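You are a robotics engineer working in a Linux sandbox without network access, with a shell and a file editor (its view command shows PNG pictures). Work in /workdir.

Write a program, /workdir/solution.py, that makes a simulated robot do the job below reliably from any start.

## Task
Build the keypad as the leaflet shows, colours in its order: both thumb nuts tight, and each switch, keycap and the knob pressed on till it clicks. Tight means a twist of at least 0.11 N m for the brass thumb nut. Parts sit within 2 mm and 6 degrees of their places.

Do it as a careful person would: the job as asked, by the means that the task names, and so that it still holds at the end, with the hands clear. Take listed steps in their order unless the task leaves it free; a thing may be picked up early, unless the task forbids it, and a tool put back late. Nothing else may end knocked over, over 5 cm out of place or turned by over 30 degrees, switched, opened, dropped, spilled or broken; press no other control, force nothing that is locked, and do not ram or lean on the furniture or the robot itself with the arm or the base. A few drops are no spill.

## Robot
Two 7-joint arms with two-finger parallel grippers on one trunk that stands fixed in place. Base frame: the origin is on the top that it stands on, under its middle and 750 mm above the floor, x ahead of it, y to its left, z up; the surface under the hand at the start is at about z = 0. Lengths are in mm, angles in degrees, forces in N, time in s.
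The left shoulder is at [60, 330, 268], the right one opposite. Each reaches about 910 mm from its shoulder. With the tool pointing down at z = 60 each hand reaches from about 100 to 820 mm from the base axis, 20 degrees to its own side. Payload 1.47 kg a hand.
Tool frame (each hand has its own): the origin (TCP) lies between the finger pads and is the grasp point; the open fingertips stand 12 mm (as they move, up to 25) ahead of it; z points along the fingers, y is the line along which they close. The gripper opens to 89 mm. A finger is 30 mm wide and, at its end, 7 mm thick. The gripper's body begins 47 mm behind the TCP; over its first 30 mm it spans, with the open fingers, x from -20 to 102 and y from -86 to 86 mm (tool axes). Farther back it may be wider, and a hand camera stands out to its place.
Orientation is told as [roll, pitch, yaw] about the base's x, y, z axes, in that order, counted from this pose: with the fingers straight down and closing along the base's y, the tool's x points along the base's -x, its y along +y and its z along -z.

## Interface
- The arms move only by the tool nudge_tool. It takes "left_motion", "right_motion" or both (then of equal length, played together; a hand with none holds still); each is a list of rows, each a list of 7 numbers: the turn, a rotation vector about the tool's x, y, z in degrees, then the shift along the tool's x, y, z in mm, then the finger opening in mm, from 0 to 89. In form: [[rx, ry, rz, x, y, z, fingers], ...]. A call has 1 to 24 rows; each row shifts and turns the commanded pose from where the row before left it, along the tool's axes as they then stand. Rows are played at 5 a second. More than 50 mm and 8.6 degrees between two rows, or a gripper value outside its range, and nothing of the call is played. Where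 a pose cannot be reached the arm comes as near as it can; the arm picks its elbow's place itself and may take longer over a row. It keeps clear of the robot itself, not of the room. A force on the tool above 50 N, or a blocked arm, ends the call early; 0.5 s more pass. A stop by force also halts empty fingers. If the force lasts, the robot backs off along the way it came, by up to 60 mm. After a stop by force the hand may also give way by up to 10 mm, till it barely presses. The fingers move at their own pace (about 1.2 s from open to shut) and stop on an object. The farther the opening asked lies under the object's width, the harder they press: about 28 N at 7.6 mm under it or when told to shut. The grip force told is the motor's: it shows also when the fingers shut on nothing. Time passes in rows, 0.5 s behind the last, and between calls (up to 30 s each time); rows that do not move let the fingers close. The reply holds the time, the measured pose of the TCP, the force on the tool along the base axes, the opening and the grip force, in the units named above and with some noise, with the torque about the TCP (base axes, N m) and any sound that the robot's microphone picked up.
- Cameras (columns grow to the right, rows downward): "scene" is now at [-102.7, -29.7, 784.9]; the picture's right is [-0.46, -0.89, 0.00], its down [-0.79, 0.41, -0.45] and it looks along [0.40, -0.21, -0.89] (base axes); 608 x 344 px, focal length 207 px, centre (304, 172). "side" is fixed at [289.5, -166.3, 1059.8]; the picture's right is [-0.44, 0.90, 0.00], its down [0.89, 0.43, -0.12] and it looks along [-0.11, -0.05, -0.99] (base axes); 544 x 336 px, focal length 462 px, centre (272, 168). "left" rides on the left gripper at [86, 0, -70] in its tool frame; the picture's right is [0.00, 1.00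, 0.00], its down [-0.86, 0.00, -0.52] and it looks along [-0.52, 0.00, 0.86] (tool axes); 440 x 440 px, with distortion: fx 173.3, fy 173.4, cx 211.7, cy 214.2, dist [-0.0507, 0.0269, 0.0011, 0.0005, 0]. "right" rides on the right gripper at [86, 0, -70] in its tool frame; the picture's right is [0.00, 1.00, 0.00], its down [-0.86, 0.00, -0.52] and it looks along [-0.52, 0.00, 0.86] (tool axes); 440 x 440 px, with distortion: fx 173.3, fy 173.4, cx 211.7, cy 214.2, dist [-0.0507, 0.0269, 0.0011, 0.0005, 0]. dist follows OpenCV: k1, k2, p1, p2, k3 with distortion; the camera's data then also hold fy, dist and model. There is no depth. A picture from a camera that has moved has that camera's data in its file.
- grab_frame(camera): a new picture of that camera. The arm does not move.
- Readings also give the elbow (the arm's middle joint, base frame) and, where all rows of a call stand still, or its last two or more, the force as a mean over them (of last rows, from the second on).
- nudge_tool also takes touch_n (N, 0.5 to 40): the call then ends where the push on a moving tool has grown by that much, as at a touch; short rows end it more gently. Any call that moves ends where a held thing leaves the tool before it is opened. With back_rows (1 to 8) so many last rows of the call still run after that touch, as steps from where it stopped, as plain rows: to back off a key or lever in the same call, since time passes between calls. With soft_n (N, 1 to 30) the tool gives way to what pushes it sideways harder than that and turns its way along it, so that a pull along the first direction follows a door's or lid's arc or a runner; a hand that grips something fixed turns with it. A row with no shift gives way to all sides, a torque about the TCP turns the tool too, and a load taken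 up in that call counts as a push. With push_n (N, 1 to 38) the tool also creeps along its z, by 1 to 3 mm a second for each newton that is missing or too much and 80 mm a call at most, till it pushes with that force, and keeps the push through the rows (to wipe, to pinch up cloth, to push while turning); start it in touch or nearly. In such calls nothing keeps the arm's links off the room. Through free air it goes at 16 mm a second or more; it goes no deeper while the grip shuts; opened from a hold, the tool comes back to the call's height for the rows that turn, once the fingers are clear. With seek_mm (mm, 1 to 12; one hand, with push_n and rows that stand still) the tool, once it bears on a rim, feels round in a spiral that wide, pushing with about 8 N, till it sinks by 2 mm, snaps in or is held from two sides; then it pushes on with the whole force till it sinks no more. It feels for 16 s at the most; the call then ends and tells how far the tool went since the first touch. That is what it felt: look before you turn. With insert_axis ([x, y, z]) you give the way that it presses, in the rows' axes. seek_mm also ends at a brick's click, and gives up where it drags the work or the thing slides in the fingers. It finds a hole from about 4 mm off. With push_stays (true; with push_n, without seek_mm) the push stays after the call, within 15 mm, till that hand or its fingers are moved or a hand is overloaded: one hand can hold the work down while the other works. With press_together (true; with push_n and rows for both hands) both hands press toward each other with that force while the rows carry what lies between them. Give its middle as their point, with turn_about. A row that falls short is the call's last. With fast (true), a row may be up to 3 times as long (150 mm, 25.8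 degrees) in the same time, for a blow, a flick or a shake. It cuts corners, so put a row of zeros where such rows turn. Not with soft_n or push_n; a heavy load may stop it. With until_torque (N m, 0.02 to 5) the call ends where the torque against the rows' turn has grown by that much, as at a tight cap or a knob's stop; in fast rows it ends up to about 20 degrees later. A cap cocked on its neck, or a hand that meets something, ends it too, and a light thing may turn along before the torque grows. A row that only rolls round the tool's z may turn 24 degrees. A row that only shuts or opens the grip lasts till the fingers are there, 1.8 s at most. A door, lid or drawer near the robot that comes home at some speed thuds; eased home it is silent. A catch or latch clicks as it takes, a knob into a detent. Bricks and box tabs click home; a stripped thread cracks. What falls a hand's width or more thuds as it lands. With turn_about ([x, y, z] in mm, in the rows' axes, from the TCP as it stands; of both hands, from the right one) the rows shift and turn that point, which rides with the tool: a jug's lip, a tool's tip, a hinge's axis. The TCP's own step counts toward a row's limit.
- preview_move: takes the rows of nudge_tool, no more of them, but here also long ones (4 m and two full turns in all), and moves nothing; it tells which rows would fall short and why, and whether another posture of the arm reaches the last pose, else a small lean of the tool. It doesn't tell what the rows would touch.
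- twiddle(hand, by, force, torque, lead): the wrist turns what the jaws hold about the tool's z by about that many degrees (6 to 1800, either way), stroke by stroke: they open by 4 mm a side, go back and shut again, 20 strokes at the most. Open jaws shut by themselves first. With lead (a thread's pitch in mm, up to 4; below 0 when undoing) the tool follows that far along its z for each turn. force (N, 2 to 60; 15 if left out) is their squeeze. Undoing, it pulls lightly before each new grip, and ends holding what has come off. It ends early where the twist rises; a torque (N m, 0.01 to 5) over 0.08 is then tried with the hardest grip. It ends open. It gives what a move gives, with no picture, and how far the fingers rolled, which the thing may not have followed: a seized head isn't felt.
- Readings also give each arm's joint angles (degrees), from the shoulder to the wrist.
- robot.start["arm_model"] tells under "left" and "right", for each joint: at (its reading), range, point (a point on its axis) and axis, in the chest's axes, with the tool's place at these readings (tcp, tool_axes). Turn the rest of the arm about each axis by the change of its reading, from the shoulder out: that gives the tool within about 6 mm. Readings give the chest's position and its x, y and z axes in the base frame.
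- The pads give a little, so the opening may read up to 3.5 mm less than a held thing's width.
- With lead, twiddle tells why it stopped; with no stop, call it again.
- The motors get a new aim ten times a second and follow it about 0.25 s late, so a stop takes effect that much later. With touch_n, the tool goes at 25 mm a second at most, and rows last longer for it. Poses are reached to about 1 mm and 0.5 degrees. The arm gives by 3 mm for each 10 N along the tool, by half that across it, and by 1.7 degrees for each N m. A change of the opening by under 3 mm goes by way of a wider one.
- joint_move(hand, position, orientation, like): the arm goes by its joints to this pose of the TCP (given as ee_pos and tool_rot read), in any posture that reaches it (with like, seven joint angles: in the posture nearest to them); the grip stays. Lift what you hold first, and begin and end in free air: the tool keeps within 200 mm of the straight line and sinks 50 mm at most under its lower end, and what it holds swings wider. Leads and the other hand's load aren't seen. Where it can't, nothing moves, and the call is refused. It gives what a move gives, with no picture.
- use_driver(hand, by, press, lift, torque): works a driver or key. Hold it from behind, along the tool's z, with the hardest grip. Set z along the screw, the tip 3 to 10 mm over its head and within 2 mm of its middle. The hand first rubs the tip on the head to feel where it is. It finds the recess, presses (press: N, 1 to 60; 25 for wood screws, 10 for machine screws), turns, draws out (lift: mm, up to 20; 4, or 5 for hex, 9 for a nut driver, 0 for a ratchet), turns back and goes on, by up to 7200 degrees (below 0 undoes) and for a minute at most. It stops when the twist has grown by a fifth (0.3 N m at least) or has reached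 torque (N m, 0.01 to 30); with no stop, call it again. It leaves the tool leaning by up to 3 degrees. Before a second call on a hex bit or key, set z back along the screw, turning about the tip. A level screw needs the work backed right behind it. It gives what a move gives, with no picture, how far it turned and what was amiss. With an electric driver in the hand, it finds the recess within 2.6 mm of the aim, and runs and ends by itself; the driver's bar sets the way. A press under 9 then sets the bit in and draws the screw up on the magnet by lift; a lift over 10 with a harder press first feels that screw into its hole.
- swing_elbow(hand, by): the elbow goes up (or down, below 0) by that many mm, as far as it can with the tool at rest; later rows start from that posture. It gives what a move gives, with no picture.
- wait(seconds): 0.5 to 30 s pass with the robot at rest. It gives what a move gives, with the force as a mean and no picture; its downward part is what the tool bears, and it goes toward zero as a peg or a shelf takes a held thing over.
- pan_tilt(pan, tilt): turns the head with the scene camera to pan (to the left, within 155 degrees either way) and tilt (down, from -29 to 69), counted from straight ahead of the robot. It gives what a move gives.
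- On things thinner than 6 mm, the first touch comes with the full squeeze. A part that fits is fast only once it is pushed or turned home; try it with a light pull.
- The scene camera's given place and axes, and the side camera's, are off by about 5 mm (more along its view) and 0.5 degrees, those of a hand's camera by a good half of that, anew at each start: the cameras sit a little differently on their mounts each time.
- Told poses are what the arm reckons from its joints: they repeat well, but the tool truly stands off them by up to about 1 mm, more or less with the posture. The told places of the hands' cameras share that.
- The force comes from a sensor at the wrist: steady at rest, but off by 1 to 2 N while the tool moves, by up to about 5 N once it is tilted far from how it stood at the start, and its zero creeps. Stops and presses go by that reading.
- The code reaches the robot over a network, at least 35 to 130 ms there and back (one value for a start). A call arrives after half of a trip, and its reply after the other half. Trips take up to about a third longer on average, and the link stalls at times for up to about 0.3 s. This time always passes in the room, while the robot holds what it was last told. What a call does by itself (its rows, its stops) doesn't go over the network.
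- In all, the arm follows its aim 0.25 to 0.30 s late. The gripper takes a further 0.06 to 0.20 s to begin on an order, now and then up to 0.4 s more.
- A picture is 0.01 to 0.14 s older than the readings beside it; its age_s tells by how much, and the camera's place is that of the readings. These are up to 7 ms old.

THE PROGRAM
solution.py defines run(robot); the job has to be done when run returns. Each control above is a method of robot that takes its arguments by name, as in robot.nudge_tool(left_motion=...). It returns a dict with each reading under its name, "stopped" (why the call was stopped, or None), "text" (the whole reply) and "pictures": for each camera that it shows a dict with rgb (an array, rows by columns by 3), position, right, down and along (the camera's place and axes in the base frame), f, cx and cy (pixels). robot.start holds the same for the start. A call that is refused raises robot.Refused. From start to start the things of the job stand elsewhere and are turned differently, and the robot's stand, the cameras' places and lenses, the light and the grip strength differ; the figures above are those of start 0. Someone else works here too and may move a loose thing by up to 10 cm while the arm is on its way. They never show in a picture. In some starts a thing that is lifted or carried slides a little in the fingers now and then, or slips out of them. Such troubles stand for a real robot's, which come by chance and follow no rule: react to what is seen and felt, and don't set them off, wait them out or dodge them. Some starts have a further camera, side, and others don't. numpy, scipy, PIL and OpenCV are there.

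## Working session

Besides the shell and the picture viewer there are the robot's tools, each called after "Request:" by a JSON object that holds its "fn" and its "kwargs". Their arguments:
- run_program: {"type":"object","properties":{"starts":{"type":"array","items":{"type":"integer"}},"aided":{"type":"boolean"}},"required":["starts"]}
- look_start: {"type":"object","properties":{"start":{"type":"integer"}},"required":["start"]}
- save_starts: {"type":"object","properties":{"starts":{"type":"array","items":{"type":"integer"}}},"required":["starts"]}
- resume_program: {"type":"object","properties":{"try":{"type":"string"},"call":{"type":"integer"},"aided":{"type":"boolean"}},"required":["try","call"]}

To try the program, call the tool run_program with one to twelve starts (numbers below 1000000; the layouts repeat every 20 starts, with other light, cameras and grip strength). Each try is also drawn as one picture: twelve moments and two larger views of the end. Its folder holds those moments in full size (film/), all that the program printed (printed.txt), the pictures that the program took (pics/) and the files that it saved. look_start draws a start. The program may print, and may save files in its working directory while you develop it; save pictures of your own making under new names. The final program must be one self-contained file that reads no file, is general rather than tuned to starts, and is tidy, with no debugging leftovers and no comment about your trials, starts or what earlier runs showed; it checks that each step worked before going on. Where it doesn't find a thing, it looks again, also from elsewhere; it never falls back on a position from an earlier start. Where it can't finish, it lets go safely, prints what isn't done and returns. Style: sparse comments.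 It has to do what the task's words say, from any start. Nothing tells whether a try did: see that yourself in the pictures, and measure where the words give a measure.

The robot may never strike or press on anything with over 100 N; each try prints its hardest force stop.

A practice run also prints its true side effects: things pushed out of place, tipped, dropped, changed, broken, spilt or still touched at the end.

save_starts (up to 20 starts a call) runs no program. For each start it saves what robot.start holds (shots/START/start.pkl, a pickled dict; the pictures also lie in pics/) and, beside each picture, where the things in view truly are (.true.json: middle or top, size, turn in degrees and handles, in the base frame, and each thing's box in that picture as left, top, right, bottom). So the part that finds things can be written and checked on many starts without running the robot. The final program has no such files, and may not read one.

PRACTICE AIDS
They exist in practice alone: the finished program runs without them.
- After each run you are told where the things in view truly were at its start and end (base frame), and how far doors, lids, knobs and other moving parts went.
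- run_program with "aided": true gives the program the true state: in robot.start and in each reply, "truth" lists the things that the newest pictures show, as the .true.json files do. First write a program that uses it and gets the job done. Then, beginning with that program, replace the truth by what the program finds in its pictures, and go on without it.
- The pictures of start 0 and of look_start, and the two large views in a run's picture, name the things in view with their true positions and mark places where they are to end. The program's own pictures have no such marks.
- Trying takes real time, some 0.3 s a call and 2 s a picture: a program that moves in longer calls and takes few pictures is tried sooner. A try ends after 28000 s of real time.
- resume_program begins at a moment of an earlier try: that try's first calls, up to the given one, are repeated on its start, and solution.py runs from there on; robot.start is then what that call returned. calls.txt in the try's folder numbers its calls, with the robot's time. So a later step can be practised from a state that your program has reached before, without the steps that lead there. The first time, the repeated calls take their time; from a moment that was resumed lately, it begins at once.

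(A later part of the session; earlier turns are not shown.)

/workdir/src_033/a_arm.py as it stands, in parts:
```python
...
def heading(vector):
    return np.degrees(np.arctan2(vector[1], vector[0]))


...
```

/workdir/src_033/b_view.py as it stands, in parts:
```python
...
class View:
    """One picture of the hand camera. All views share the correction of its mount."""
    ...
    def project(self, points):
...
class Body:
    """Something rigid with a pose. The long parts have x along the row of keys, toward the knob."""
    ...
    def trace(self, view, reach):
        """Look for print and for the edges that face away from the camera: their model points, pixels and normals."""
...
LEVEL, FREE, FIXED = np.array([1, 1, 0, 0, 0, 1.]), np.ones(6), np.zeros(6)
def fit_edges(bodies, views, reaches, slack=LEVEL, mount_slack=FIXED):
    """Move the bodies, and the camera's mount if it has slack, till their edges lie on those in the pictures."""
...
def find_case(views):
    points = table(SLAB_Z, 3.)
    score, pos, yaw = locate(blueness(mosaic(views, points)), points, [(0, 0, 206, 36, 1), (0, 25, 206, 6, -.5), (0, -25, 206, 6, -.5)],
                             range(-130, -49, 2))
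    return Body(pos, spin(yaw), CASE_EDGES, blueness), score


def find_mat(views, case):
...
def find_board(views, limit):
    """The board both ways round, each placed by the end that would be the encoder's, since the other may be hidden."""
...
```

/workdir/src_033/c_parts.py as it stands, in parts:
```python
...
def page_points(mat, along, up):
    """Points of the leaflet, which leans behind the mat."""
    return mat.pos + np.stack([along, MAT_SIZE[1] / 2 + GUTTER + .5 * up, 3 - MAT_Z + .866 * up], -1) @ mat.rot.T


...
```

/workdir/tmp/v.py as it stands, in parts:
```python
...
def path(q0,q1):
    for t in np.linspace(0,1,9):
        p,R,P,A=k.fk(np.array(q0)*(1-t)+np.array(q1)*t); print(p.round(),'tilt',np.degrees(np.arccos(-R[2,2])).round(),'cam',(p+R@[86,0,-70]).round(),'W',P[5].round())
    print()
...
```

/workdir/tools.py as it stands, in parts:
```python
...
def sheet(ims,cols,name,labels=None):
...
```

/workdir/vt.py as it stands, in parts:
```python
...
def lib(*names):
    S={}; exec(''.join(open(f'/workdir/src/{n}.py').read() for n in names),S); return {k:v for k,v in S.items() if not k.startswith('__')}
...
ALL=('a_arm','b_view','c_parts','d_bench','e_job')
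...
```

Request:
{"fn": "run_program", "kwargs": {"starts": [101,104,107,109,110,111,112,113,114,115,117,119]}}

```text
start 101: the program ran to its end; ended at 1051 s after 684 calls; force stops 0; side effects: none; picture: runs/033_start101/film.png
truly, at the start (base frame, mm): circuit board middle [198.0, -146.0, 26.0], turned -90.0 degrees; switch plate middle [199.0, -410.0, 19.0], turned -90.0 degrees; brass thumb nut middle [245.0, -40.0, 12.0], turned -72.0 degrees; brass thumb nut middle [201.0, -565.0, 12.0], turned -90.0 degrees; green key switch middle [279.0, -526.0, 14.0], turned 91.0 degrees; green keycap middle [259.0, -80.0, 12.0], turned -94.0 degrees; red key switch middle [195.0, 35.0, 14.0], turned -45.0 degrees; red keycap middle [259.0, -440.0, 12.0], turned -83.0 degrees; yellow key switch middle [304.0, -472.0, 14.0], turned 100.0 degrees; yellow keycap middle [288.0, 42.0, 12.0], turned -32.0 degrees; blue key switch middle [304.0, -124.0, 14.0], turned -24.0 degrees; blue keycap middle [272.0, -486.0, 12.0], turned -5.0 degrees; white key switch middle [314.0, 5.0, 14.0], turned 45.0 degrees; white keycap middle [309.0, -540.0, 12.0], turned -96.0 degrees; purple key switch middle [235.0, -549.0, 14.0], turned 20.0 degrees; purple keycap middle [304.0, -67.0, 12.0], turned -144.0 degrees
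truly, at the end (base frame, mm): circuit board middle [293.0, -285.0, 34.0], turned -91.0 degrees; switch plate middle [292.0, -284.0, 28.0], turned -91.0 degrees; brass thumb nut middle [293.0, -191.0, 36.0], turned 147.0 degrees; brass thumb nut middle [292.0, -377.0, 36.0], turned -32.0 degrees; green key switch middle [293.0, -218.0, 34.0], turned 179.0 degrees; green keycap middle [293.0, -218.0, 43.0], turned 179.0 degrees; red key switch middle [293.0, -237.0, 34.0], turned 180.0 degrees; red keycap middle [293.0, -237.0, 43.0], turned 0.0 degrees; yellow key switch middle [293.0, -256.0, 34.0], turned -1.0 degrees; yellow keycap middle [293.0, -256.0, 43.0], turned -1.0 degrees; blue key switch middle [292.0, -275.0, 34.0], turned 89.0 degrees; blue keycap middle [292.0, -275.0, 43.0], turned -90.0 degrees; white key switch middle [292.0, -294.0, 34.0], turned 89.0 degrees; white keycap middle [292.0, -294.0, 43.0], turned -1.0 degrees; purple key switch middle [292.0, -313.0, 34.0], turned -91.0 degrees; purple keycap middle [292.0, -313.0, 43.0], turned -91.0 degrees
The keypad is built.

start 104: the program ran to its end; ended at 1998 s after 1314 calls; force stops 0; side effects: none; picture: runs/033_start104/film.png
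truly, at the start (base frame, mm): circuit board middle [191.0, -36.0, 22.0], turned 86.0 degrees; switch plate middle [199.0, -410.0, 19.0], turned -90.0 degrees; brass thumb nut middle [157.0, -1.0, 6.0], turned 6.0 degrees; brass thumb nut middle [201.0, -565.0, 12.0], turned -90.0 degrees; green key switch middle [309.0, -490.0, 14.0], turned -86.0 degrees; green keycap middle [307.0, 30.0, 12.0], turned 42.0 degrees; red key switch middle [271.0, -2.0, 14.0], turned 81.0 degrees; red keycap middle [259.0, -440.0, 12.0], turned -83.0 degrees; yellow key switch middle [259.0, -490.0, 14.0], turned -81.0 degrees; yellow keycap middle [287.0, -65.0, 12.0], turned 51.0 degrees; blue key switch middle [266.0, 65.0, 7.0], turned -8.0 degrees; blue keycap middle [298.0, -445.0, 12.0], turned 118.0 degrees; white key switch middle [322.0, -18.0, 14.0], turned -154.0 degrees; white keycap middle [319.0, -560.0, 12.0], turned -142.0 degrees; purple key switch middle [259.0, -540.0, 14.0], turned -100.0 degrees; purple keycap middle [257.0, -127.0, 12.0], turned 137.0 degrees
truly, at the end (base frame, mm): circuit board middle [292.0, -284.0, 34.0], turned -90.0 degrees; switch plate middle [292.0, -285.0, 28.0], turned -91.0 degrees; brass thumb nut middle [293.0, -191.0, 36.0], turned -12.0 degrees; brass thumb nut middle [292.0, -377.0, 36.0], turned -17.0 degrees; green key switch middle [293.0, -219.0, 34.0], turned 179.0 degrees; green keycap middle [293.0, -219.0, 43.0], turned 89.0 degrees; red key switch middle [293.0, -238.0, 34.0], turned 90.0 degrees; red keycap middle [293.0, -238.0, 43.0], turned 0.0 degrees; yellow key switch middle [293.0, -257.0, 34.0], turned 179.0 degrees; yellow keycap middle [293.0, -257.0, 43.0], turned 90.0 degrees; blue key switch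 middle [292.0, -276.0, 34.0], turned 90.0 degrees; blue keycap middle [292.0, -276.0, 43.0], turned 0.0 degrees; white key switch middle [292.0, -295.0, 34.0], turned 90.0 degrees; white keycap middle [292.0, -295.0, 43.0], turned 90.0 degrees; purple key switch middle [292.0, -314.0, 34.0], turned 180.0 degrees; purple keycap middle [292.0, -314.0, 43.0], turned -91.0 degrees
the red switch: it slipped in the fingers
the blue switch: it would not stand upright
the white switch: the fingers did not get it
the purple switch: it slipped in the fingers
the purple switch: it slipped in the fingers
the white keycap: it has slid in the fingers
the white keycap: it slipped in the fingers
the white keycap: it has slid in the fingers
the white keycap: it has slid in the fingers
the white keycap: it slipped in the fingers
The keypad is built.

start 107: the program ran to its end; ended at 1136 s after 776 calls; force stops 0; side effects: none; picture: runs/033_start107/film.png
truly, at the start (base frame, mm): circuit board middle [199.0, -160.0, 26.0], turned -90.0 degrees; switch plate middle [199.0, -410.0, 19.0], turned -90.0 degrees; brass thumb nut middle [313.0, 51.0, 8.0], turned 164.0 degrees; brass thumb nut middle [201.0, -565.0, 12.0], turned -90.0 degrees; green key switch middle [309.0, -522.0, 14.0], turned 131.0 degrees; green keycap middle [194.0, 27.0, 12.0], turned -42.0 degrees; red key switch middle [249.0, 23.0, 14.0], turned 3.0 degrees; red keycap middle [259.0, -440.0, 12.0], turned -83.0 degrees; yellow key switch middle [259.0, -490.0, 14.0], turned -81.0 degrees; yellow keycap middle [309.0, -80.0, 12.0], turned -99.0 degrees; blue key switch middle [304.0, -36.0, 14.0], turned 127.0 degrees; blue keycap middle [309.0, -440.0, 12.0], turned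 -87.0 degrees; white key switch middle [309.0, -130.0, 14.0], turned -84.0 degrees; white keycap middle [306.0, -555.0, 12.0], turned 2.0 degrees; purple key switch middle [293.0, -480.0, 14.0], turned 27.0 degrees; purple keycap middle [183.0, -18.0, 12.0], turned -142.0 degrees
truly, at the end (base frame, mm): circuit board middle [292.0, -284.0, 34.0], turned -91.0 degrees; switch plate middle [293.0, -284.0, 28.0], turned -91.0 degrees; brass thumb nut middle [292.0, -377.0, 36.0], turned 14.0 degrees; brass thumb nut middle [294.0, -191.0, 36.0], turned -28.0 degrees; green key switch middle [294.0, -218.0, 34.0], turned -1.0 degrees; green keycap middle [294.0, -218.0, 43.0], turned 179.0 degrees; red key switch middle [294.0, -237.0, 34.0], turned -91.0 degrees; red keycap middle [294.0, -237.0, 43.0], turned -1.0 degrees; yellow key switch middle [293.0, -256.0, 34.0], turned -91.0 degrees; yellow keycap middle [293.0, -256.0, 43.0], turned -1.0 degrees; blue key switch middle [293.0, -275.0, 34.0], turned 0.0 degrees; blue keycap middle [293.0, -275.0, 43.0], turned -1.0 degrees; white key switch middle [293.0, -294.0, 34.0], turned 179.0 degrees; white keycap middle [293.0, -294.0, 43.0], turned 89.0 degrees; purple key switch middle [293.0, -313.0, 34.0], turned 89.0 degrees; purple keycap middle [293.0, -313.0, 43.0], turned 89.0 degrees
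The keypad is built.

start 109: the program ran to its end; ended at 1155 s after 758 calls; force stops 0; side effects: none; picture: runs/033_start109/film.png
truly, at the start (base frame, mm): circuit board middle [182.0, -142.0, 26.0], turned -111.0 degrees; switch plate middle [199.0, -410.0, 19.0], turned -90.0 degrees; brass thumb nut middle [180.0, 41.0, 12.0], turned -150.0 degrees; brass thumb nut middle [297.0, -570.0, 12.0], turned 162.0 degrees; green key switch middle [309.0, -490.0, 14.0], turned -86.0 degrees; green keycap middle [219.0, -273.0, 12.0], turned 30.0 degrees; red key switch middle [228.0, 27.0, 14.0], turned 140.0 degrees; red keycap middle [259.0, -440.0, 12.0], turned -83.0 degrees; yellow key switch middle [175.0, -555.0, 14.0], turned -38.0 degrees; yellow keycap middle [303.0, 22.0, 12.0], turned -8.0 degrees; blue key switch middle [273.0, 55.0, 8.0], turned 171.0 degrees; blue keycap middle [297.0, -445.0, 12.0], turned -115.0 degrees; white key switch middle [324.0, -146.0, 14.0], turned -101.0 degrees; white keycap middle [323.0, -524.0, 12.0], turned -5.0 degrees; purple key switch middle [251.0, -544.0, 14.0], turned 46.0 degrees; purple keycap middle [259.0, -30.0, 12.0], turned -80.0 degrees
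truly, at the end (base frame, mm): circuit board middle [291.0, -284.0, 34.0], turned -91.0 degrees; switch plate middle [291.0, -284.0, 28.0], turned -91.0 degrees; brass thumb nut middle [291.0, -377.0, 36.0], turned 55.0 degrees; brass thumb nut middle [292.0, -191.0, 36.0], turned -118.0 degrees; green key switch middle [292.0, -218.0, 34.0], turned -1.0 degrees; green keycap middle [292.0, -218.0, 43.0], turned 179.0 degrees; red key switch middle [292.0, -237.0, 34.0], turned 179.0 degrees; red keycap middle [292.0, -237.0, 43.0], turned -1.0 degrees; yellow keycap middle [292.0, -256.0, 43.0], turned -91.0 degrees; blue key switch middle [291.0, -275.0, 34.0], turned -91.0 degrees; blue keycap middle [291.0, -275.0, 43.0], turned -1.0 degrees; white key switch middle [291.0, -294.0, 34.0], turned -1.0 degrees; white keycap middle [291.0, -294.0, 43.0], turned 179.0 degrees; purple keycap middle [291.0, -313.0, 43.0], turned -1.0 degrees; volume knob middle [291.0, -343.0, 40.0], turned 177.0 degrees; keypad leaflet middle [433.0, -397.0, 115.0], turned -90.0 degrees
the circuit board: the fingers did not get it
the circuit board: the fingers did not get it
the white keycap: it has slid in the fingers
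The keypad is built.

start 110: the program ran to its end; ended at 1176 s after 804 calls; force stops 0; side effects: none; picture: runs/033_start110/film.png
truly, at the start (base frame, mm): circuit board middle [165.0, -2.0, 16.0], turned -109.0 degrees; switch plate middle [199.0, -410.0, 19.0], turned -90.0 degrees; brass thumb nut middle [201.0, -5.0, 12.0], turned -90.0 degrees; brass thumb nut middle [217.0, -538.0, 12.0], turned -9.0 degrees; green key switch middle [309.0, -490.0, 14.0], turned -86.0 degrees; green keycap middle [213.0, -140.0, 12.0], turned -55.0 degrees; red key switch middle [280.0, 28.0, 14.0], turned -128.0 degrees; red keycap middle [259.0, -440.0, 12.0], turned -83.0 degrees; yellow key switch middle [259.0, -490.0, 14.0], turned -81.0 degrees; yellow keycap middle [255.0, -145.0, 12.0], turned 75.0 degrees; blue key switch middle [208.0, -223.0, 14.0], turned -64.0 degrees; blue keycap middle [309.0, -440.0, 12.0], turned -87.0 degrees; white key switch middle [297.0, -129.0, 14.0], turned -17.0 degrees; white keycap middle [309.0, -540.0, 12.0], turned -96.0 degrees; purple key switch middle [246.0, -569.0, 14.0], turned 0.0 degrees; purple keycap middle [248.0, -69.0, 12.0], turned -169.0 degrees
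truly, at the end (base frame, mm): circuit board middle [293.0, -285.0, 34.0], turned -90.0 degrees; switch plate middle [294.0, -285.0, 28.0], turned -90.0 degrees; brass thumb nut middle [294.0, -378.0, 36.0], turned 127.0 degrees; brass thumb nut middle [293.0, -192.0, 36.0], turned 41.0 degrees; green keycap middle [294.0, -219.0, 43.0], turned -90.0 degrees; red key switch middle [294.0, -238.0, 34.0], turned 0.0 degrees; red keycap middle [294.0, -238.0, 43.0], turned 1.0 degrees; yellow keycap middle [294.0, -257.0, 43.0], turned -179.0 degrees; blue key switch middle [294.0, -276.0, 34.0], turned -89.0 degrees; blue keycap middle [294.0, -276.0, 43.0], turned 0.0 degrees; white key switch middle [294.0, -295.0, 34.0], turned -90.0 degrees; white keycap middle [294.0, -295.0, 43.0], turned 0.0 degrees; purple keycap middle [294.0, -314.0, 43.0], turned 91.0 degrees; volume knob middle [293.0, -344.0, 40.0], turned 38.0 degrees; keypad leaflet middle [433.0, -397.0, 115.0], turned -90.0 degrees; keypad case middle [294.0, -285.0, 23.0], turned -90.0 degrees
the circuit board: the fingers did not get it
the circuit board: it does not lie flat on the case
the circuit board: it lay badly and is first put in front of the case
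the red switch: the fingers did not get it
the red switch: the fingers did not get it
the red switch: it slipped in the fingers
the white keycap: it has moved
The keypad is built.

start 111: the program ran to its end; ended at 1085 s after 743 calls; force stops 0; side effects: none; picture: runs/033_start111/film.png
truly, at the start (base frame, mm): circuit board middle [158.0, -170.0, 15.0], turned -92.0 degrees; switch plate middle [199.0, -410.0, 19.0], turned -90.0 degrees; brass thumb nut middle [320.0, -88.0, 12.0], turned 48.0 degrees; brass thumb nut middle [201.0, -565.0, 12.0], turned -90.0 degrees; green key switch middle [309.0, -490.0, 14.0], turned -86.0 degrees; green keycap middle [257.0, 37.0, 12.0], turned 22.0 degrees; red key switch middle [210.0, -224.0, 14.0], turned 10.0 degrees; red keycap middle [259.0, -440.0, 12.0], turned -83.0 degrees; yellow key switch middle [259.0, -490.0, 14.0], turned -81.0 degrees; yellow keycap middle [161.0, 33.0, 10.0], turned -142.0 degrees; blue key switch middle [325.0, 40.0, 14.0], turned -21.0 degrees; blue keycap middle [309.0, -440.0, 12.0], turned -87.0 degrees; white key switch middle [236.0, -172.0, 14.0], turned 155.0 degrees; white keycap middle [321.0, -564.0, 12.0], turned -66.0 degrees; purple key switch middle [278.0, -556.0, 14.0], turned -80.0 degrees; purple keycap middle [240.0, -112.0, 12.0], turned 13.0 degrees
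truly, at the end (base frame, mm): circuit board middle [292.0, -285.0, 34.0], turned -91.0 degrees; switch plate middle [292.0, -285.0, 28.0], turned -90.0 degrees; brass thumb nut middle [292.0, -192.0, 36.0], turned -90.0 degrees; brass thumb nut middle [291.0, -378.0, 36.0], turned -29.0 degrees; green key switch middle [292.0, -219.0, 34.0], turned 0.0 degrees; green keycap middle [292.0, -219.0, 43.0], turned -90.0 degrees; red key switch middle [292.0, -238.0, 34.0], turned 90.0 degrees; red keycap middle [292.0, -238.0, 43.0], turned 0.0 degrees; yellow key switch middle [292.0, -257.0, 34.0], turned -1.0 degrees; yellow keycap middle [292.0, -257.0, 43.0], turned 90.0 degrees; blue key switch middle [292.0, -276.0, 34.0], turned 90.0 degrees; blue keycap middle [292.0, -276.0, 43.0], turned -1.0 degrees; white key switch middle [292.0, -295.0, 34.0], turned -90.0 degrees; white keycap middle [292.0, -295.0, 43.0], turned -1.0 degrees; purple key switch middle [291.0, -314.0, 34.0], turned -1.0 degrees; purple keycap middle [291.0, -314.0, 43.0], turned -90.0 degrees
the circuit board: it slipped in the fingers
the circuit board: it slipped in the fingers
The keypad is built.

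start 112: the program ran to its end; ended at 1117 s after 773 calls; force stops 0; side effects: none; picture: runs/033_start112/film.png
truly, at the start (base frame, mm): circuit board middle [199.0, -160.0, 26.0], turned -90.0 degrees; switch plate middle [199.0, -410.0, 19.0], turned -90.0 degrees; brass thumb nut middle [257.0, 13.0, 12.0], turned 27.0 degrees; brass thumb nut middle [201.0, -565.0, 12.0], turned -90.0 degrees; green key switch middle [309.0, -490.0, 14.0], turned -86.0 degrees; green keycap middle [182.0, 35.0, 12.0], turned 149.0 degrees; red key switch middle [319.0, -70.0, 14.0], turned -55.0 degrees; red keycap middle [259.0, -440.0, 12.0], turned -83.0 degrees; yellow key switch middle [256.0, -510.0, 14.0], turned -2.0 degrees; yellow keycap middle [271.0, -73.0, 12.0], turned -97.0 degrees; blue key switch middle [242.0, -145.0, 14.0], turned 96.0 degrees; blue keycap middle [309.0, -440.0, 12.0], turned -87.0 degrees; white key switch middle [312.0, 15.0, 14.0], turned -62.0 degrees; white keycap middle [309.0, -540.0, 12.0], turned -96.0 degrees; purple key switch middle [259.0, -540.0, 14.0], turned -100.0 degrees; purple keycap middle [270.0, -26.0, 12.0], turned 3.0 degrees
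truly, at the end (base frame, mm): circuit board middle [292.0, -285.0, 34.0], turned -90.0 degrees; switch plate middle [292.0, -284.0, 28.0], turned -90.0 degrees; brass thumb nut middle [292.0, -192.0, 36.0], turned -98.0 degrees; brass thumb nut middle [291.0, -378.0, 36.0], turned 32.0 degrees; green key switch middle [292.0, -218.0, 34.0], turned 0.0 degrees; green keycap middle [292.0, -218.0, 43.0], turned -90.0 degrees; red key switch middle [292.0, -238.0, 34.0], turned 0.0 degrees; red keycap middle [292.0, -238.0, 43.0], turned 0.0 degrees; yellow key switch middle [292.0, -257.0, 34.0], turned 0.0 degrees; yellow keycap middle [292.0, -257.0, 43.0], turned 0.0 degrees; blue key switch middle [292.0, -276.0, 34.0], turned -180.0 degrees; blue keycap middle [292.0, -276.0, 43.0], turned -180.0 degrees; white key switch middle [292.0, -295.0, 34.0], turned 0.0 degrees; white keycap middle [292.0, -295.0, 43.0], turned 0.0 degrees; purple key switch middle [292.0, -314.0, 34.0], turned 0.0 degrees; purple keycap middle [292.0, -314.0, 43.0], turned 90.0 degrees
the second thumb nut: it has moved
the blue switch: it slipped in the fingers
The keypad is built.

start 113: the program ran to its end; ended at 370 s after 298 calls; force stops 0; side effects: none; picture: runs/033_start113/film.png
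truly, at the start (base frame, mm): circuit board middle [199.0, -60.0, 26.0], turned -90.0 degrees; switch plate middle [199.0, -310.0, 19.0], turned -90.0 degrees; brass thumb nut middle [308.0, 52.0, 12.0], turned -59.0 degrees; brass thumb nut middle [196.0, -440.0, 12.0], turned 71.0 degrees; green key switch middle [309.0, -390.0, 14.0], turned -86.0 degrees; green keycap middle [167.0, 95.0, 12.0], turned -43.0 degrees; red key switch middle [168.0, 133.0, 14.0], turned -55.0 degrees; red keycap middle [255.0, -353.0, 12.0], turned -3.0 degrees; yellow key switch middle [259.0, -390.0, 14.0], turned -81.0 degrees; yellow keycap middle [289.0, 8.0, 12.0], turned -42.0 degrees; blue key switch middle [259.0, -30.0, 14.0], turned -93.0 degrees; blue keycap middle [309.0, -340.0, 12.0], turned -87.0 degrees; white key switch middle [212.0, 76.0, 14.0], turned -141.0 degrees; white keycap middle [309.0, -440.0, 12.0], turned -96.0 degrees; purple key switch middle [259.0, -440.0, 14.0], turned -100.0 degrees; purple keycap middle [256.0, 135.0, 12.0], turned -95.0 degrees
truly, at the end (base frame, mm): circuit board middle [199.0, -60.0, 26.0], turned -90.0 degrees; switch plate middle [199.0, -310.0, 19.0], turned -90.0 degrees; brass thumb nut middle [308.0, 52.0, 12.0], turned -59.0 degrees; brass thumb nut middle [196.0, -440.0, 12.0], turned 71.0 degrees; green key switch middle [309.0, -390.0, 14.0], turned -86.0 degrees; green keycap middle [167.0, 95.0, 12.0], turned -43.0 degrees; red key switch middle [168.0, 133.0, 14.0], turned -55.0 degrees; red keycap middle [255.0, -353.0, 12.0], turned -3.0 degrees; yellow key switch middle [259.0, -390.0, 14.0], turned -81.0 degrees; yellow keycap middle [289.0, 8.0, 12.0], turned -42.0 degrees; blue key switch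 middle [259.0, -30.0, 14.0], turned -93.0 degrees; blue keycap middle [309.0, -340.0, 12.0], turned -87.0 degrees; white key switch middle [212.0, 76.0, 14.0], turned -141.0 degrees; white keycap middle [309.0, -440.0, 12.0], turned -96.0 degrees; purple key switch middle [259.0, -440.0, 14.0], turned -100.0 degrees; purple keycap middle [256.0, 135.0, 12.0], turned -95.0 degrees
the circuit board: it has moved
the circuit board: it has moved
the circuit board: it has moved
the circuit board: it has moved
the circuit board: it has moved
the circuit board: it has moved
the circuit board: it has moved
the circuit board: it has moved
the circuit board: it has moved
the circuit board: it has moved
the circuit board: it has moved
the circuit board: it has moved
Giving up: it went wrong too often
Not done: the circuit board, the plate, the first thumb nut, the second thumb nut, the green switch, the red switch, the yellow switch, the blue switch, the white switch, the purple switch, the green keycap, the red keycap, the yellow keycap, the blue keycap, the white keycap, the purple keycap, the black knob

start 114: the program ran to its end; ended at 1262 s after 863 calls; force stops 0; side effects: none; picture: runs/033_start114/film.png
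truly, at the start (base frame, mm): circuit board middle [199.0, -160.0, 26.0], turned -90.0 degrees; switch plate middle [199.0, -410.0, 19.0], turned -90.0 degrees; brass thumb nut middle [156.0, -4.0, 8.0], turned -89.0 degrees; brass thumb nut middle [185.0, -549.0, 12.0], turned 175.0 degrees; green key switch middle [311.0, -512.0, 14.0], turned 99.0 degrees; green keycap middle [216.0, -18.0, 12.0], turned 5.0 degrees; red key switch middle [309.0, -30.0, 14.0], turned -97.0 degrees; red keycap middle [259.0, -440.0, 12.0], turned -83.0 degrees; yellow key switch middle [259.0, -518.0, 14.0], turned 116.0 degrees; yellow keycap middle [305.0, 22.0, 12.0], turned 108.0 degrees; blue key switch middle [251.0, -44.0, 14.0], turned 39.0 degrees; blue keycap middle [294.0, -452.0, 12.0], turned -54.0 degrees; white key switch middle [270.0, -3.0, 14.0], turned -166.0 degrees; white keycap middle [324.0, -567.0, 12.0], turned 84.0 degrees; purple key switch middle [223.0, -536.0, 14.0], turned -2.0 degrees; purple keycap middle [204.0, 40.0, 12.0], turned 109.0 degrees
truly, at the end (base frame, mm): circuit board middle [294.0, -285.0, 34.0], turned -90.0 degrees; switch plate middle [294.0, -284.0, 28.0], turned -90.0 degrees; brass thumb nut middle [294.0, -377.0, 36.0], turned 10.0 degrees; brass thumb nut middle [294.0, -191.0, 36.0], turned -124.0 degrees; green key switch middle [294.0, -218.0, 34.0], turned -180.0 degrees; green keycap middle [294.0, -218.0, 43.0], turned -90.0 degrees; red key switch middle [294.0, -237.0, 34.0], turned 1.0 degrees; red keycap middle [294.0, -237.0, 43.0], turned 1.0 degrees; yellow key switch middle [294.0, -256.0, 34.0], turned -179.0 degrees; yellow keycap middle [294.0, -256.0, 43.0], turned -180.0 degrees; blue key switch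 middle [294.0, -275.0, 34.0], turned 90.0 degrees; blue keycap middle [294.0, -275.0, 43.0], turned 1.0 degrees; white key switch middle [294.0, -294.0, 34.0], turned -90.0 degrees; white keycap middle [294.0, -294.0, 43.0], turned 0.0 degrees; purple key switch middle [294.0, -313.0, 34.0], turned 90.0 degrees; purple keycap middle [294.0, -313.0, 43.0], turned 0.0 degrees
the second thumb nut: it slipped in the fingers
the red keycap: it slipped in the fingers
the red keycap: no free way for the arm
the red keycap: no free way for the arm
the red keycap: no free way for the arm
The keypad is built.

start 115: the program ran to its end; ended at 2461 s after 1598 calls; force stops 0; side effects: none; picture: runs/033_start115/film.png
truly, at the start (base frame, mm): circuit board middle [317.0, 122.0, 23.0], turned -175.0 degrees; switch plate middle [199.0, -310.0, 19.0], turned -90.0 degrees; brass thumb nut middle [247.0, 86.0, 12.0], turned -90.0 degrees; brass thumb nut middle [207.0, -440.0, 12.0], turned -60.0 degrees; green key switch middle [309.0, -390.0, 14.0], turned -86.0 degrees; green keycap middle [159.0, -20.0, 9.0], turned 3.0 degrees; red key switch middle [145.0, 143.0, 7.0], turned 60.0 degrees; red keycap middle [259.0, -340.0, 12.0], turned -83.0 degrees; yellow key switch middle [259.0, -390.0, 14.0], turned -81.0 degrees; yellow keycap middle [263.0, 155.0, 9.0], turned -11.0 degrees; blue key switch middle [307.0, 37.0, 14.0], turned -109.0 degrees; blue keycap middle [324.0, -354.0, 12.0], turned -173.0 degrees; white key switch middle [187.0, -176.0, 14.0], turned 89.0 degrees; white keycap middle [309.0, -440.0, 12.0], turned -96.0 degrees; purple key switch middle [259.0, -440.0, 14.0], turned -100.0 degrees; purple keycap middle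 [254.0, -18.0, 12.0], turned 44.0 degrees
truly, at the end (base frame, mm): circuit board middle [293.0, -184.0, 34.0], turned -90.0 degrees; switch plate middle [293.0, -184.0, 28.0], turned -90.0 degrees; brass thumb nut middle [294.0, -91.0, 36.0], turned 49.0 degrees; brass thumb nut middle [293.0, -277.0, 36.0], turned 9.0 degrees; green key switch middle [293.0, -118.0, 34.0], turned 0.0 degrees; green keycap middle [293.0, -118.0, 43.0], turned -90.0 degrees; red key switch middle [293.0, -137.0, 34.0], turned 90.0 degrees; red keycap middle [293.0, -137.0, 43.0], turned 0.0 degrees; yellow key switch middle [293.0, -156.0, 34.0], turned 0.0 degrees; yellow keycap middle [293.0, -156.0, 43.0], turned 180.0 degrees; blue key switch middle [293.0, -175.0, 34.0], turned 0.0 degrees; blue keycap middle [293.0, -175.0, 43.0], turned -90.0 degrees; white key switch middle [293.0, -194.0, 34.0], turned 90.0 degrees; white keycap middle [293.0, -194.0, 43.0], turned 0.0 degrees; purple key switch middle [293.0, -213.0, 34.0], turned 0.0 degrees; purple keycap middle [293.0, -213.0, 43.0], turned -90.0 degrees
the circuit board: the fingers did not get down to it
the circuit board: it slipped in the fingers
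the circuit board: it slipped in the fingers
the circuit board: it slipped in the fingers
the circuit board: the fingers did not get it
the circuit board: the fingers did not get it
the circuit board: the fingers did not get it
the circuit board: the fingers did not get it
the red switch: no free way for the arm
the red switch: no free way for the arm
the yellow switch: it slipped in the fingers
the yellow switch: the fingers did not get it
the yellow switch: it slipped in the fingers
the white switch: it has moved
the white switch: it slipped in the fingers
the white keycap: it slipped in the fingers
The keypad is built.

start 117: the program ran to its end; ended at 1062 s after 708 calls; force stops 0; side effects: none; picture: runs/033_start117/film.png
truly, at the start (base frame, mm): circuit board middle [157.0, -82.0, 15.0], turned -90.0 degrees; switch plate middle [199.0, -460.0, 19.0], turned -90.0 degrees; brass thumb nut middle [300.0, -56.0, 12.0], turned 133.0 degrees; brass thumb nut middle [258.0, -570.0, 12.0], turned 177.0 degrees; green key switch middle [303.0, -590.0, 14.0], turned 135.0 degrees; green keycap middle [266.0, -192.0, 12.0], turned -83.0 degrees; red key switch middle [175.0, -273.0, 14.0], turned 14.0 degrees; red keycap middle [235.0, -318.0, 12.0], turned 155.0 degrees; yellow key switch middle [198.0, -589.0, 14.0], turned -120.0 degrees; yellow keycap middle [255.0, -110.0, 12.0], turned -32.0 degrees; blue key switch middle [224.0, -216.0, 14.0], turned -113.0 degrees; blue keycap middle [319.0, -506.0, 12.0], turned -63.0 degrees; white key switch middle [217.0, -7.0, 14.0], turned 53.0 degrees; white keycap middle [268.0, -482.0, 12.0], turned 10.0 degrees; purple key switch middle [254.0, -602.0, 14.0], turned 57.0 degrees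; purple keycap middle [220.0, -137.0, 12.0], turned -174.0 degrees
truly, at the end (base frame, mm): circuit board middle [292.0, -334.0, 34.0], turned -91.0 degrees; switch plate middle [292.0, -335.0, 28.0], turned -91.0 degrees; brass thumb nut middle [293.0, -242.0, 36.0], turned -4.0 degrees; brass thumb nut middle [291.0, -428.0, 36.0], turned -6.0 degrees; green key switch middle [292.0, -269.0, 34.0], turned -1.0 degrees; green keycap middle [292.0, -269.0, 43.0], turned 179.0 degrees; red key switch middle [292.0, -288.0, 34.0], turned -1.0 degrees; red keycap middle [292.0, -288.0, 43.0], turned -91.0 degrees; yellow key switch middle [292.0, -307.0, 34.0], turned -1.0 degrees; yellow keycap middle [292.0, -307.0, 43.0], turned -1.0 degrees; blue key switch middle [292.0, -326.0, 34.0], turned -1.0 degrees; blue keycap middle [292.0, -326.0, 43.0], turned -1.0 degrees; white key switch middle [292.0, -345.0, 34.0], turned 89.0 degrees; white keycap middle [292.0, -345.0, 43.0], turned -91.0 degrees; purple key switch middle [291.0, -364.0, 34.0], turned -1.0 degrees; purple keycap middle [291.0, -364.0, 43.0], turned -1.0 degrees
the circuit board: the fingers did not get it
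the red switch: the fingers did not get down to it
The keypad is built.

start 119: the program ran to its end; ended at 1009 s after 670 calls; force stops 0; side effects: none; picture: runs/033_start119/film.png
truly, at the start (base frame, mm): circuit board middle [176.0, -73.0, 16.0], turned 5.0 degrees; switch plate middle [199.0, -410.0, 19.0], turned -90.0 degrees; brass thumb nut middle [319.0, 39.0, 12.0], turned -116.0 degrees; brass thumb nut middle [176.0, -556.0, 12.0], turned 19.0 degrees; green key switch middle [309.0, -490.0, 14.0], turned -86.0 degrees; green keycap middle [243.0, 42.0, 12.0], turned -20.0 degrees; red key switch middle [316.0, -70.0, 14.0], turned -31.0 degrees; red keycap middle [242.0, -421.0, 12.0], turned 6.0 degrees; yellow key switch middle [273.0, -481.0, 14.0], turned 118.0 degrees; yellow keycap middle [191.0, 29.0, 12.0], turned 45.0 degrees; blue key switch middle [216.0, -158.0, 14.0], turned -141.0 degrees; blue keycap middle [309.0, -440.0, 12.0], turned -87.0 degrees; white key switch middle [325.0, -115.0, 14.0], turned -105.0 degrees; white keycap middle [309.0, -540.0, 12.0], turned -96.0 degrees; purple key switch middle [227.0, -563.0, 14.0], turned -108.0 degrees; purple keycap middle [261.0, 0.0, 12.0], turned -40.0 degrees
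truly, at the end (base frame, mm): circuit board middle [292.0, -285.0, 34.0], turned -90.0 degrees; switch plate middle [292.0, -285.0, 28.0], turned -90.0 degrees; brass thumb nut middle [292.0, -193.0, 36.0], turned 126.0 degrees; brass thumb nut middle [292.0, -379.0, 36.0], turned -143.0 degrees; green key switch middle [292.0, -219.0, 34.0], turned -180.0 degrees; green keycap middle [292.0, -219.0, 43.0], turned -90.0 degrees; red key switch middle [292.0, -238.0, 34.0], turned 0.0 degrees; red keycap middle [292.0, -238.0, 43.0], turned 90.0 degrees; yellow key switch middle [292.0, -257.0, 34.0], turned -180.0 degrees; yellow keycap middle [292.0, -257.0, 43.0], turned -90.0 degrees; blue key switch middle [292.0, -276.0, 34.0], turned -90.0 degrees; blue keycap middle [292.0, -276.0, 43.0], turned 0.0 degrees; white key switch middle [292.0, -295.0, 34.0], turned 0.0 degrees; white keycap middle [292.0, -295.0, 43.0], turned 0.0 degrees; purple key switch middle [292.0, -315.0, 34.0], turned 90.0 degrees; purple keycap middle [292.0, -315.0, 43.0], turned -180.0 degrees
the plate: it slipped in the fingers
the plate: it slipped in the fingers
the white keycap: it has moved
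The keypad is built.
```

```bash
cd /workdir; ls runs/033_start113 runs/033_start113/pics | head -30; ls runs/033_start113/pics | wc -l; sed -n 30,75p runs/033_start113/calls.txt | cut -c1-170; cat vt.py
```

```text
runs/033_start113:
calls.txt
film
film.png
pics
printed.txt
solution.py

runs/033_start113/pics:
000_left.json
000_left.png
000_right.json
000_right.png
000_scene.json
000_scene.png
000_side.json
000_side.png
007_right.json
007_right.png
009_right.json
009_right.png
012_right.json
012_right.png
014_right.json
014_right.png
016_right.json
016_right.png
019_right.json
019_right.png
021_right.json
296
30 40.2 s joint_move
31 40.2 s grab_frame
32 43.5 s joint_move
33 45.5 s joint_move
34 45.5 s grab_frame
35 47.1 s joint_move
36 47.2 s grab_frame
37 49.7 s joint_move
38 49.8 s grab_frame
39 51.1 s joint_move
40 51.1 s grab_frame
41 53.8 s joint_move
42 53.9 s grab_frame
43 55.7 s joint_move
44 55.8 s grab_frame
45 57.9 s joint_move
46 57.9 s grab_frame
47 63.8 s nudge_tool
48 63.8 s grab_frame
49 66.4 s joint_move
50 66.5 s grab_frame
51 67.9 s joint_move
52 68.0 s grab_frame
53 69.8 s nudge_tool
54 71.9 s joint_move
55 72.0 s grab_frame
56 75.0 s joint_move
57 75.0 s grab_frame
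58 77.1 s joint_move
59 77.1 s grab_frame
60 79.1 s joint_move
61 79.1 s grab_frame
62 80.7 s joint_move
63 80.7 s grab_frame
64 83.3 s joint_move
65 83.3 s grab_frame
66 84.4 s joint_move
67 84.4 s grab_frame
68 85.9 s joint_move
69 86.0 s grab_frame
70 91.9 s joint_move
71 91.9 s grab_frame
72 93.0 s joint_move
73 93.0 s grab_frame
74 94.4 s joint_move
75 94.5 s grab_frame
from tools import *
import time
def lib(*names):
    S={}; exec(''.join(open(f'/workdir/src/{n}.py').read() for n in names),S); return {k:v for k,v in S.items() if not k.startswith('__')}
SETS=(22,23,24,25,26,27,29,30,35,38)
def views(S,s,corr=None):
    L=data(19,s); corr=np.zeros(6) if corr is None else corr
    for l in L: l['v']=S['View'](l['pic'],l['pos'],l['rot'],l['w'],corr)
    return L,corr
def tru(L,name):
    for l in L:
        for t in l['truth']:
            if t['name']==name: return t
def things(L):
    T=[]
    for l in L:
        for t in l['truth']:
            if t['size'][0]<50 and not any(u['name']==t['name'] and np.linalg.norm(np.subtract(u['centre'],t['centre']))<4 for u in T): T.append(t)
    return T
def short(n): return n.replace('key switch','switch').replace('thumb ','').replace('volume','black').rstrip('2')
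def show(S,part,patches,k=3):
    ims=[]
    for p in patches:
        c,sl=p.draw(part.shape,part.pos,part.rot); m,col,_=p.compare(part.shape,part.pos,part.rot)
        r=np.abs(m.ravel()[:p.rgb.size].reshape(p.rgb.shape))*900
        ims.append(np.vstack([up(p.rgb,k),up(sl*255+c[...,2:]*255+(1-c.sum(-1,keepdims=True))*60,k),up(r,k)]))
    return ims

def setup(S,s):
    cal=pickle.load(open('/workdir/tmp/cal19.pkl','rb'))
    L,corr=views(S,s,cal[s]-[0,0,.35,0,0,0]); V=[l['v'] for l in L]; yp=tru(L,'switch plate')['centre'][1]
    white=np.median(S['mosaic'](V[:5],S['grid'](np.array([170,yp-200,6.]),*np.eye(3)[:2],(160,650),4)).reshape(-1,3),0); white/=white.mean()
    return L,V,yp,white,S['Body']([250.9,yp+125,6],S['spin'](-90))

ALL=('a_arm','b_view','c_parts','d_bench','e_job')
def runlog(S,run,s):
    L=data(run,s)
    corr=L[-1]['corr'].copy()
    for l in L: l['v']=S['View'](l['pic'],l['pos'],l['rot'],l['w'],corr)
    return L
```

```bash
cd /workdir && cat runs/033_start113/pics/055_right.json; echo; cat tools.py | head -40; cat > t50.py <<'E'
from vt import *
import json, glob, os
from PIL import Image
S=lib(*ALL); globals().update(S)
def load(run,s,corr,lo=1,hi=10**6,w=89):
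    out={}
    for f in sorted(glob.glob(f'runs/{run:03d}_start{s}/pics/*_right.json')):
        n=int(os.path.basename(f).split('_')[0])
        if not lo<=n<=hi: continue
        j=json.load(open(f)); j['rgb']=np.array(Image.open(f[:-5]+'.png').convert('RGB'))
        A=np.array([j['right'],j['down'],j['along']]).T
        rot=Rotation.from_matrix(A@View.AXES.T).as_matrix(); pos=np.array(j['position'])-rot@View.MOUNT
        out[n]=View(j,pos,rot,w,corr)
    return out
if __name__=='__main__':
    V=load(33,113,np.zeros(6),1,100)
    for n,v in V.items(): print(n,v.pos.round(),round(heading(v.rot[:,1])-90))
E
python t50.py
```

```text
{"position": [165.5, 23.5, 161.4], "right": [-0.8651, -0.5016, 0.0027], "down": [-0.428, 0.7409, 0.5175], "along": [-0.2616, 0.4465, -0.8557], "f": 173.3, "cx": 211.7, "cy": 214.2, "fy": 173.4, "dist": [-0.0507, 0.0269, 0.0011, 0.0005, 0], "model": "radial", "age_s": 0.044}
import pickle, json, glob, numpy as np, cv2
from PIL import Image
def start(i): return pickle.load(open(f'/workdir/shots/{i}/start.pkl','rb'))
def truth(i):
    d={}
    for f in glob.glob(f'/workdir/shots/{i}/pics/*.true.json'):
        for t in json.load(open(f))['things']:
            d[(t['name'],tuple(t['centre']))]=t
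    return list(d.values())
def up(img,k,box=None):
    if box: img=img[box[1]:box[3],box[0]:box[2]]
    return cv2.resize(img,None,fx=k,fy=k,interpolation=cv2.INTER_CUBIC)
def save(img,name): Image.fromarray(np.clip(img,0,255).astype(np.uint8)).save('/workdir/tmp/'+name+'.png')
def ortho(p,x0,x1,y0,y1,z,k):
    # picture as the robot sees it: up = +x, right = -y
    xs=np.arange(x1,x0,-1/k); ys=np.arange(y1,y0,-1/k)
    P=np.stack(np.broadcast_arrays(xs[:,None],ys[None,:],z+0.),-1)
    uv=proj(p,P)
    return cv2.remap(p['rgb'],uv[...,0].astype(np.float32),uv[...,1].astype(np.float32),cv2.INTER_CUBIC)
def proj(p,P):
    d=np.asarray(P,float)-p['position']
    zz=np.maximum(d@np.asarray(p['along']),1e-3)
    x=d@np.asarray(p['right'])/zz;y=d@np.asarray(p['down'])/zz
    if 'dist' in p:
        k1,k2,p1,p2,k3=p['dist']; r2=x*x+y*y; g=1+k1*r2+k2*r2*r2+k3*r2**3
        x,y=x*g+2*p1*x*y+p2*(r2+2*x*x),y*g+p1*(r2+2*y*y)+2*p2*x*y
    return np.stack([p['cx']+p['f']*x,p['cy']+p.get('fy',p['f'])*y],-1)
def load(path):
    p=json.load(open(path.replace('.png','.json')))
    for k in ('position','right','down','along','dist'):
        if k in p: p[k]=np.array(p[k],float)
    p['rgb']=np.array(Image.open(path).convert('RGB'))
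    p['name']=path.split('/')[-1]
    return p
def pics(run,cam=''):
    import os
    d=glob.glob(f'/workdir/runs/{int(run):03d}_*')[0]
    return [load(f) for f in sorted(glob.glob(d+f'/pics/*{cam}.png'))]
def sheet(ims,cols,name,labels=None):
    h=max(i.shape[0] for i in ims); w=max(i.shape[1] for i in ims)
7 [ 313. -619.  261.] 0
9 [ 302. -376.  261.] 30
12 [ 227. -133.  261.] 90
14 [184.  55. 261.] -240
16 [ 297. -191.  106.] -270
19 [ 297. -191.  106.] -180
21 [ 296. -191.  106.] -90
23 [ 297. -190.  106.] -30
27 [ 318. -386.  101.] -270
30 [ 128. -101.   91.] -150
32 [168. -96.  91.] -210
37 [120.  97.  91.] -240
41 [ 330. -545.  261.] 60
43 [ 330. -344.  261.] 60
45 [ 287. -134.  261.] -270
48 [244.  55. 260.] -240
50 [158.  16.  91.] -240
52 [195. -64.  91.] -240
55 [122.  98.  92.] -240
58 [ 295. -315.   87.] -91
60 [ 296. -246.   87.] -91
62 [ 293. -386.   88.] -91
66 [ 195. -121.   87.] -91
69 [ 271. -545.  261.] 60
71 [ 301. -376.  262.] 30
73 [ 227. -133.  261.] -270
76 [184.  55. 261.] -240
78 [157.  15.  91.] -240
80 [195. -65.  92.] -240
83 [118.  96.  91.] -240
86 [ 295. -292.   87.] -91
88 [ 296. -222.   87.] -91
90 [ 293. -363.   88.] -91
92 [ 199. -122.   86.] -91
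95 [ 227. -533.  261.] -270
97 [ 302. -376.  261.] 30
99 [ 227. -133.  262.] -270
```

```bash
cd /workdir && cat > t51.py <<'E'
from t50 import *
corr=np.zeros(6)
V=load(33,113,corr,1,100)
high=[V[n] for n in (7,9,12,14)]
case,cs=find_case(high); mat,ms=find_mat(high,case)
fit_edges([case,mat],high,(4,2))
vs=high+[V[n] for n in (16,19,21,23)]
fit_edges([case],vs,(8,5,3,2,1.5),LEVEL,FREE); fit_edges([mat],vs,(3,2))
print('case',case.pos,case.yaw,case.match,'corr',corr,'mat',mat.pos,mat.yaw)
def loc(high,close):
    G=find_board(high,page_points(mat,-90,0)[0])
    for b in G:
        fit_edges([b],high,(6,4,2),FREE*.3); print('  guess',b.pos.round(1),round(b.yaw,1),round(b.tilt,1),round(b.match,2))
    for b in G:
        fit_edges([b],close,(12,8,5,3,2,1.5),FREE); print('  fit',b.pos.round(1),round(b.yaw,1),round(b.tilt,1),round(b.match,2))
    return max(G,key=lambda b:b.match)
b=loc(high,[V[n] for n in (30,32,37)])
b=loc([V[n] for n in (41,43,45,48)],[V[n] for n in (50,52,55)])
probe=Body(b.pos,b.rot,b.edges,b.tint); fit_edges([probe],[V[66]],(5,3,2)); print('probe',probe.pos,probe.yaw,probe.match, b.trace(V[66],2)[3],len(b.trace(V[66],2)[0]))
ims=[]
for n in (50,52,55,66):
    v=V[n]; im=up(v.rgb,2).copy()
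    for p in v.project(b.pos+b.edges[:,:3]@b.rot.T): cv2.circle(im,tuple(np.int32(p*2+1)),1,(255,0,0),-1)
    ims.append(im)
sheet(ims,2,'a')
E
python t51.py
```

```text
case [ 294.55 -187.19   22.8 ] -91.01981576191966 0.717741935483871 corr [ 0.3   3.12  4.46 -0.72 -0.86  1.02] mat [ 253.03 -183.55    6.  ] -90.86759866890048
  guess [201.8 -59.3  13. ] 89.4 1.6 0.32
  guess [201.4 -58.1  11.8] -90.5 1.5 0.38
  guess [201.7 -59.3  12.8] 89.4 2.1 0.33
  guess [201.6 -58.2  11.8] -90.6 3.8 0.37
  fit [198.6 -61.5  13.5] 89.3 4.8 0.29
  fit [198.5 -61.2  13.4] -90.7 3.8 0.28
  fit [198.6 -61.5  13.4] 89.3 4.7 0.29
  fit [198.5 -61.2  13.4] -90.7 3.8 0.28
  guess [201.  -57.3  13.7] 88.0 1.8 0.46
  guess [201.  -57.4  13.7] -92.0 1.8 0.45
  guess [206.4 -62.7  31.6] 90.3 7.0 0.35
  guess [200.2 -57.2  14.1] -91.3 0.9 0.52
  fit [200.4 -60.8  13.3] 89.3 1.2 0.45
  fit [200.1 -60.9  15.6] -91.1 8.4 0.63
  fit [200.4 -61.   14.3] 89.1 2.8 0.42
  fit [200.1 -60.9  15.6] -91.1 8.5 0.63
probe [206.67 -58.91  15.55] -97.53699156775335 0.1282051282051282 117 51
```

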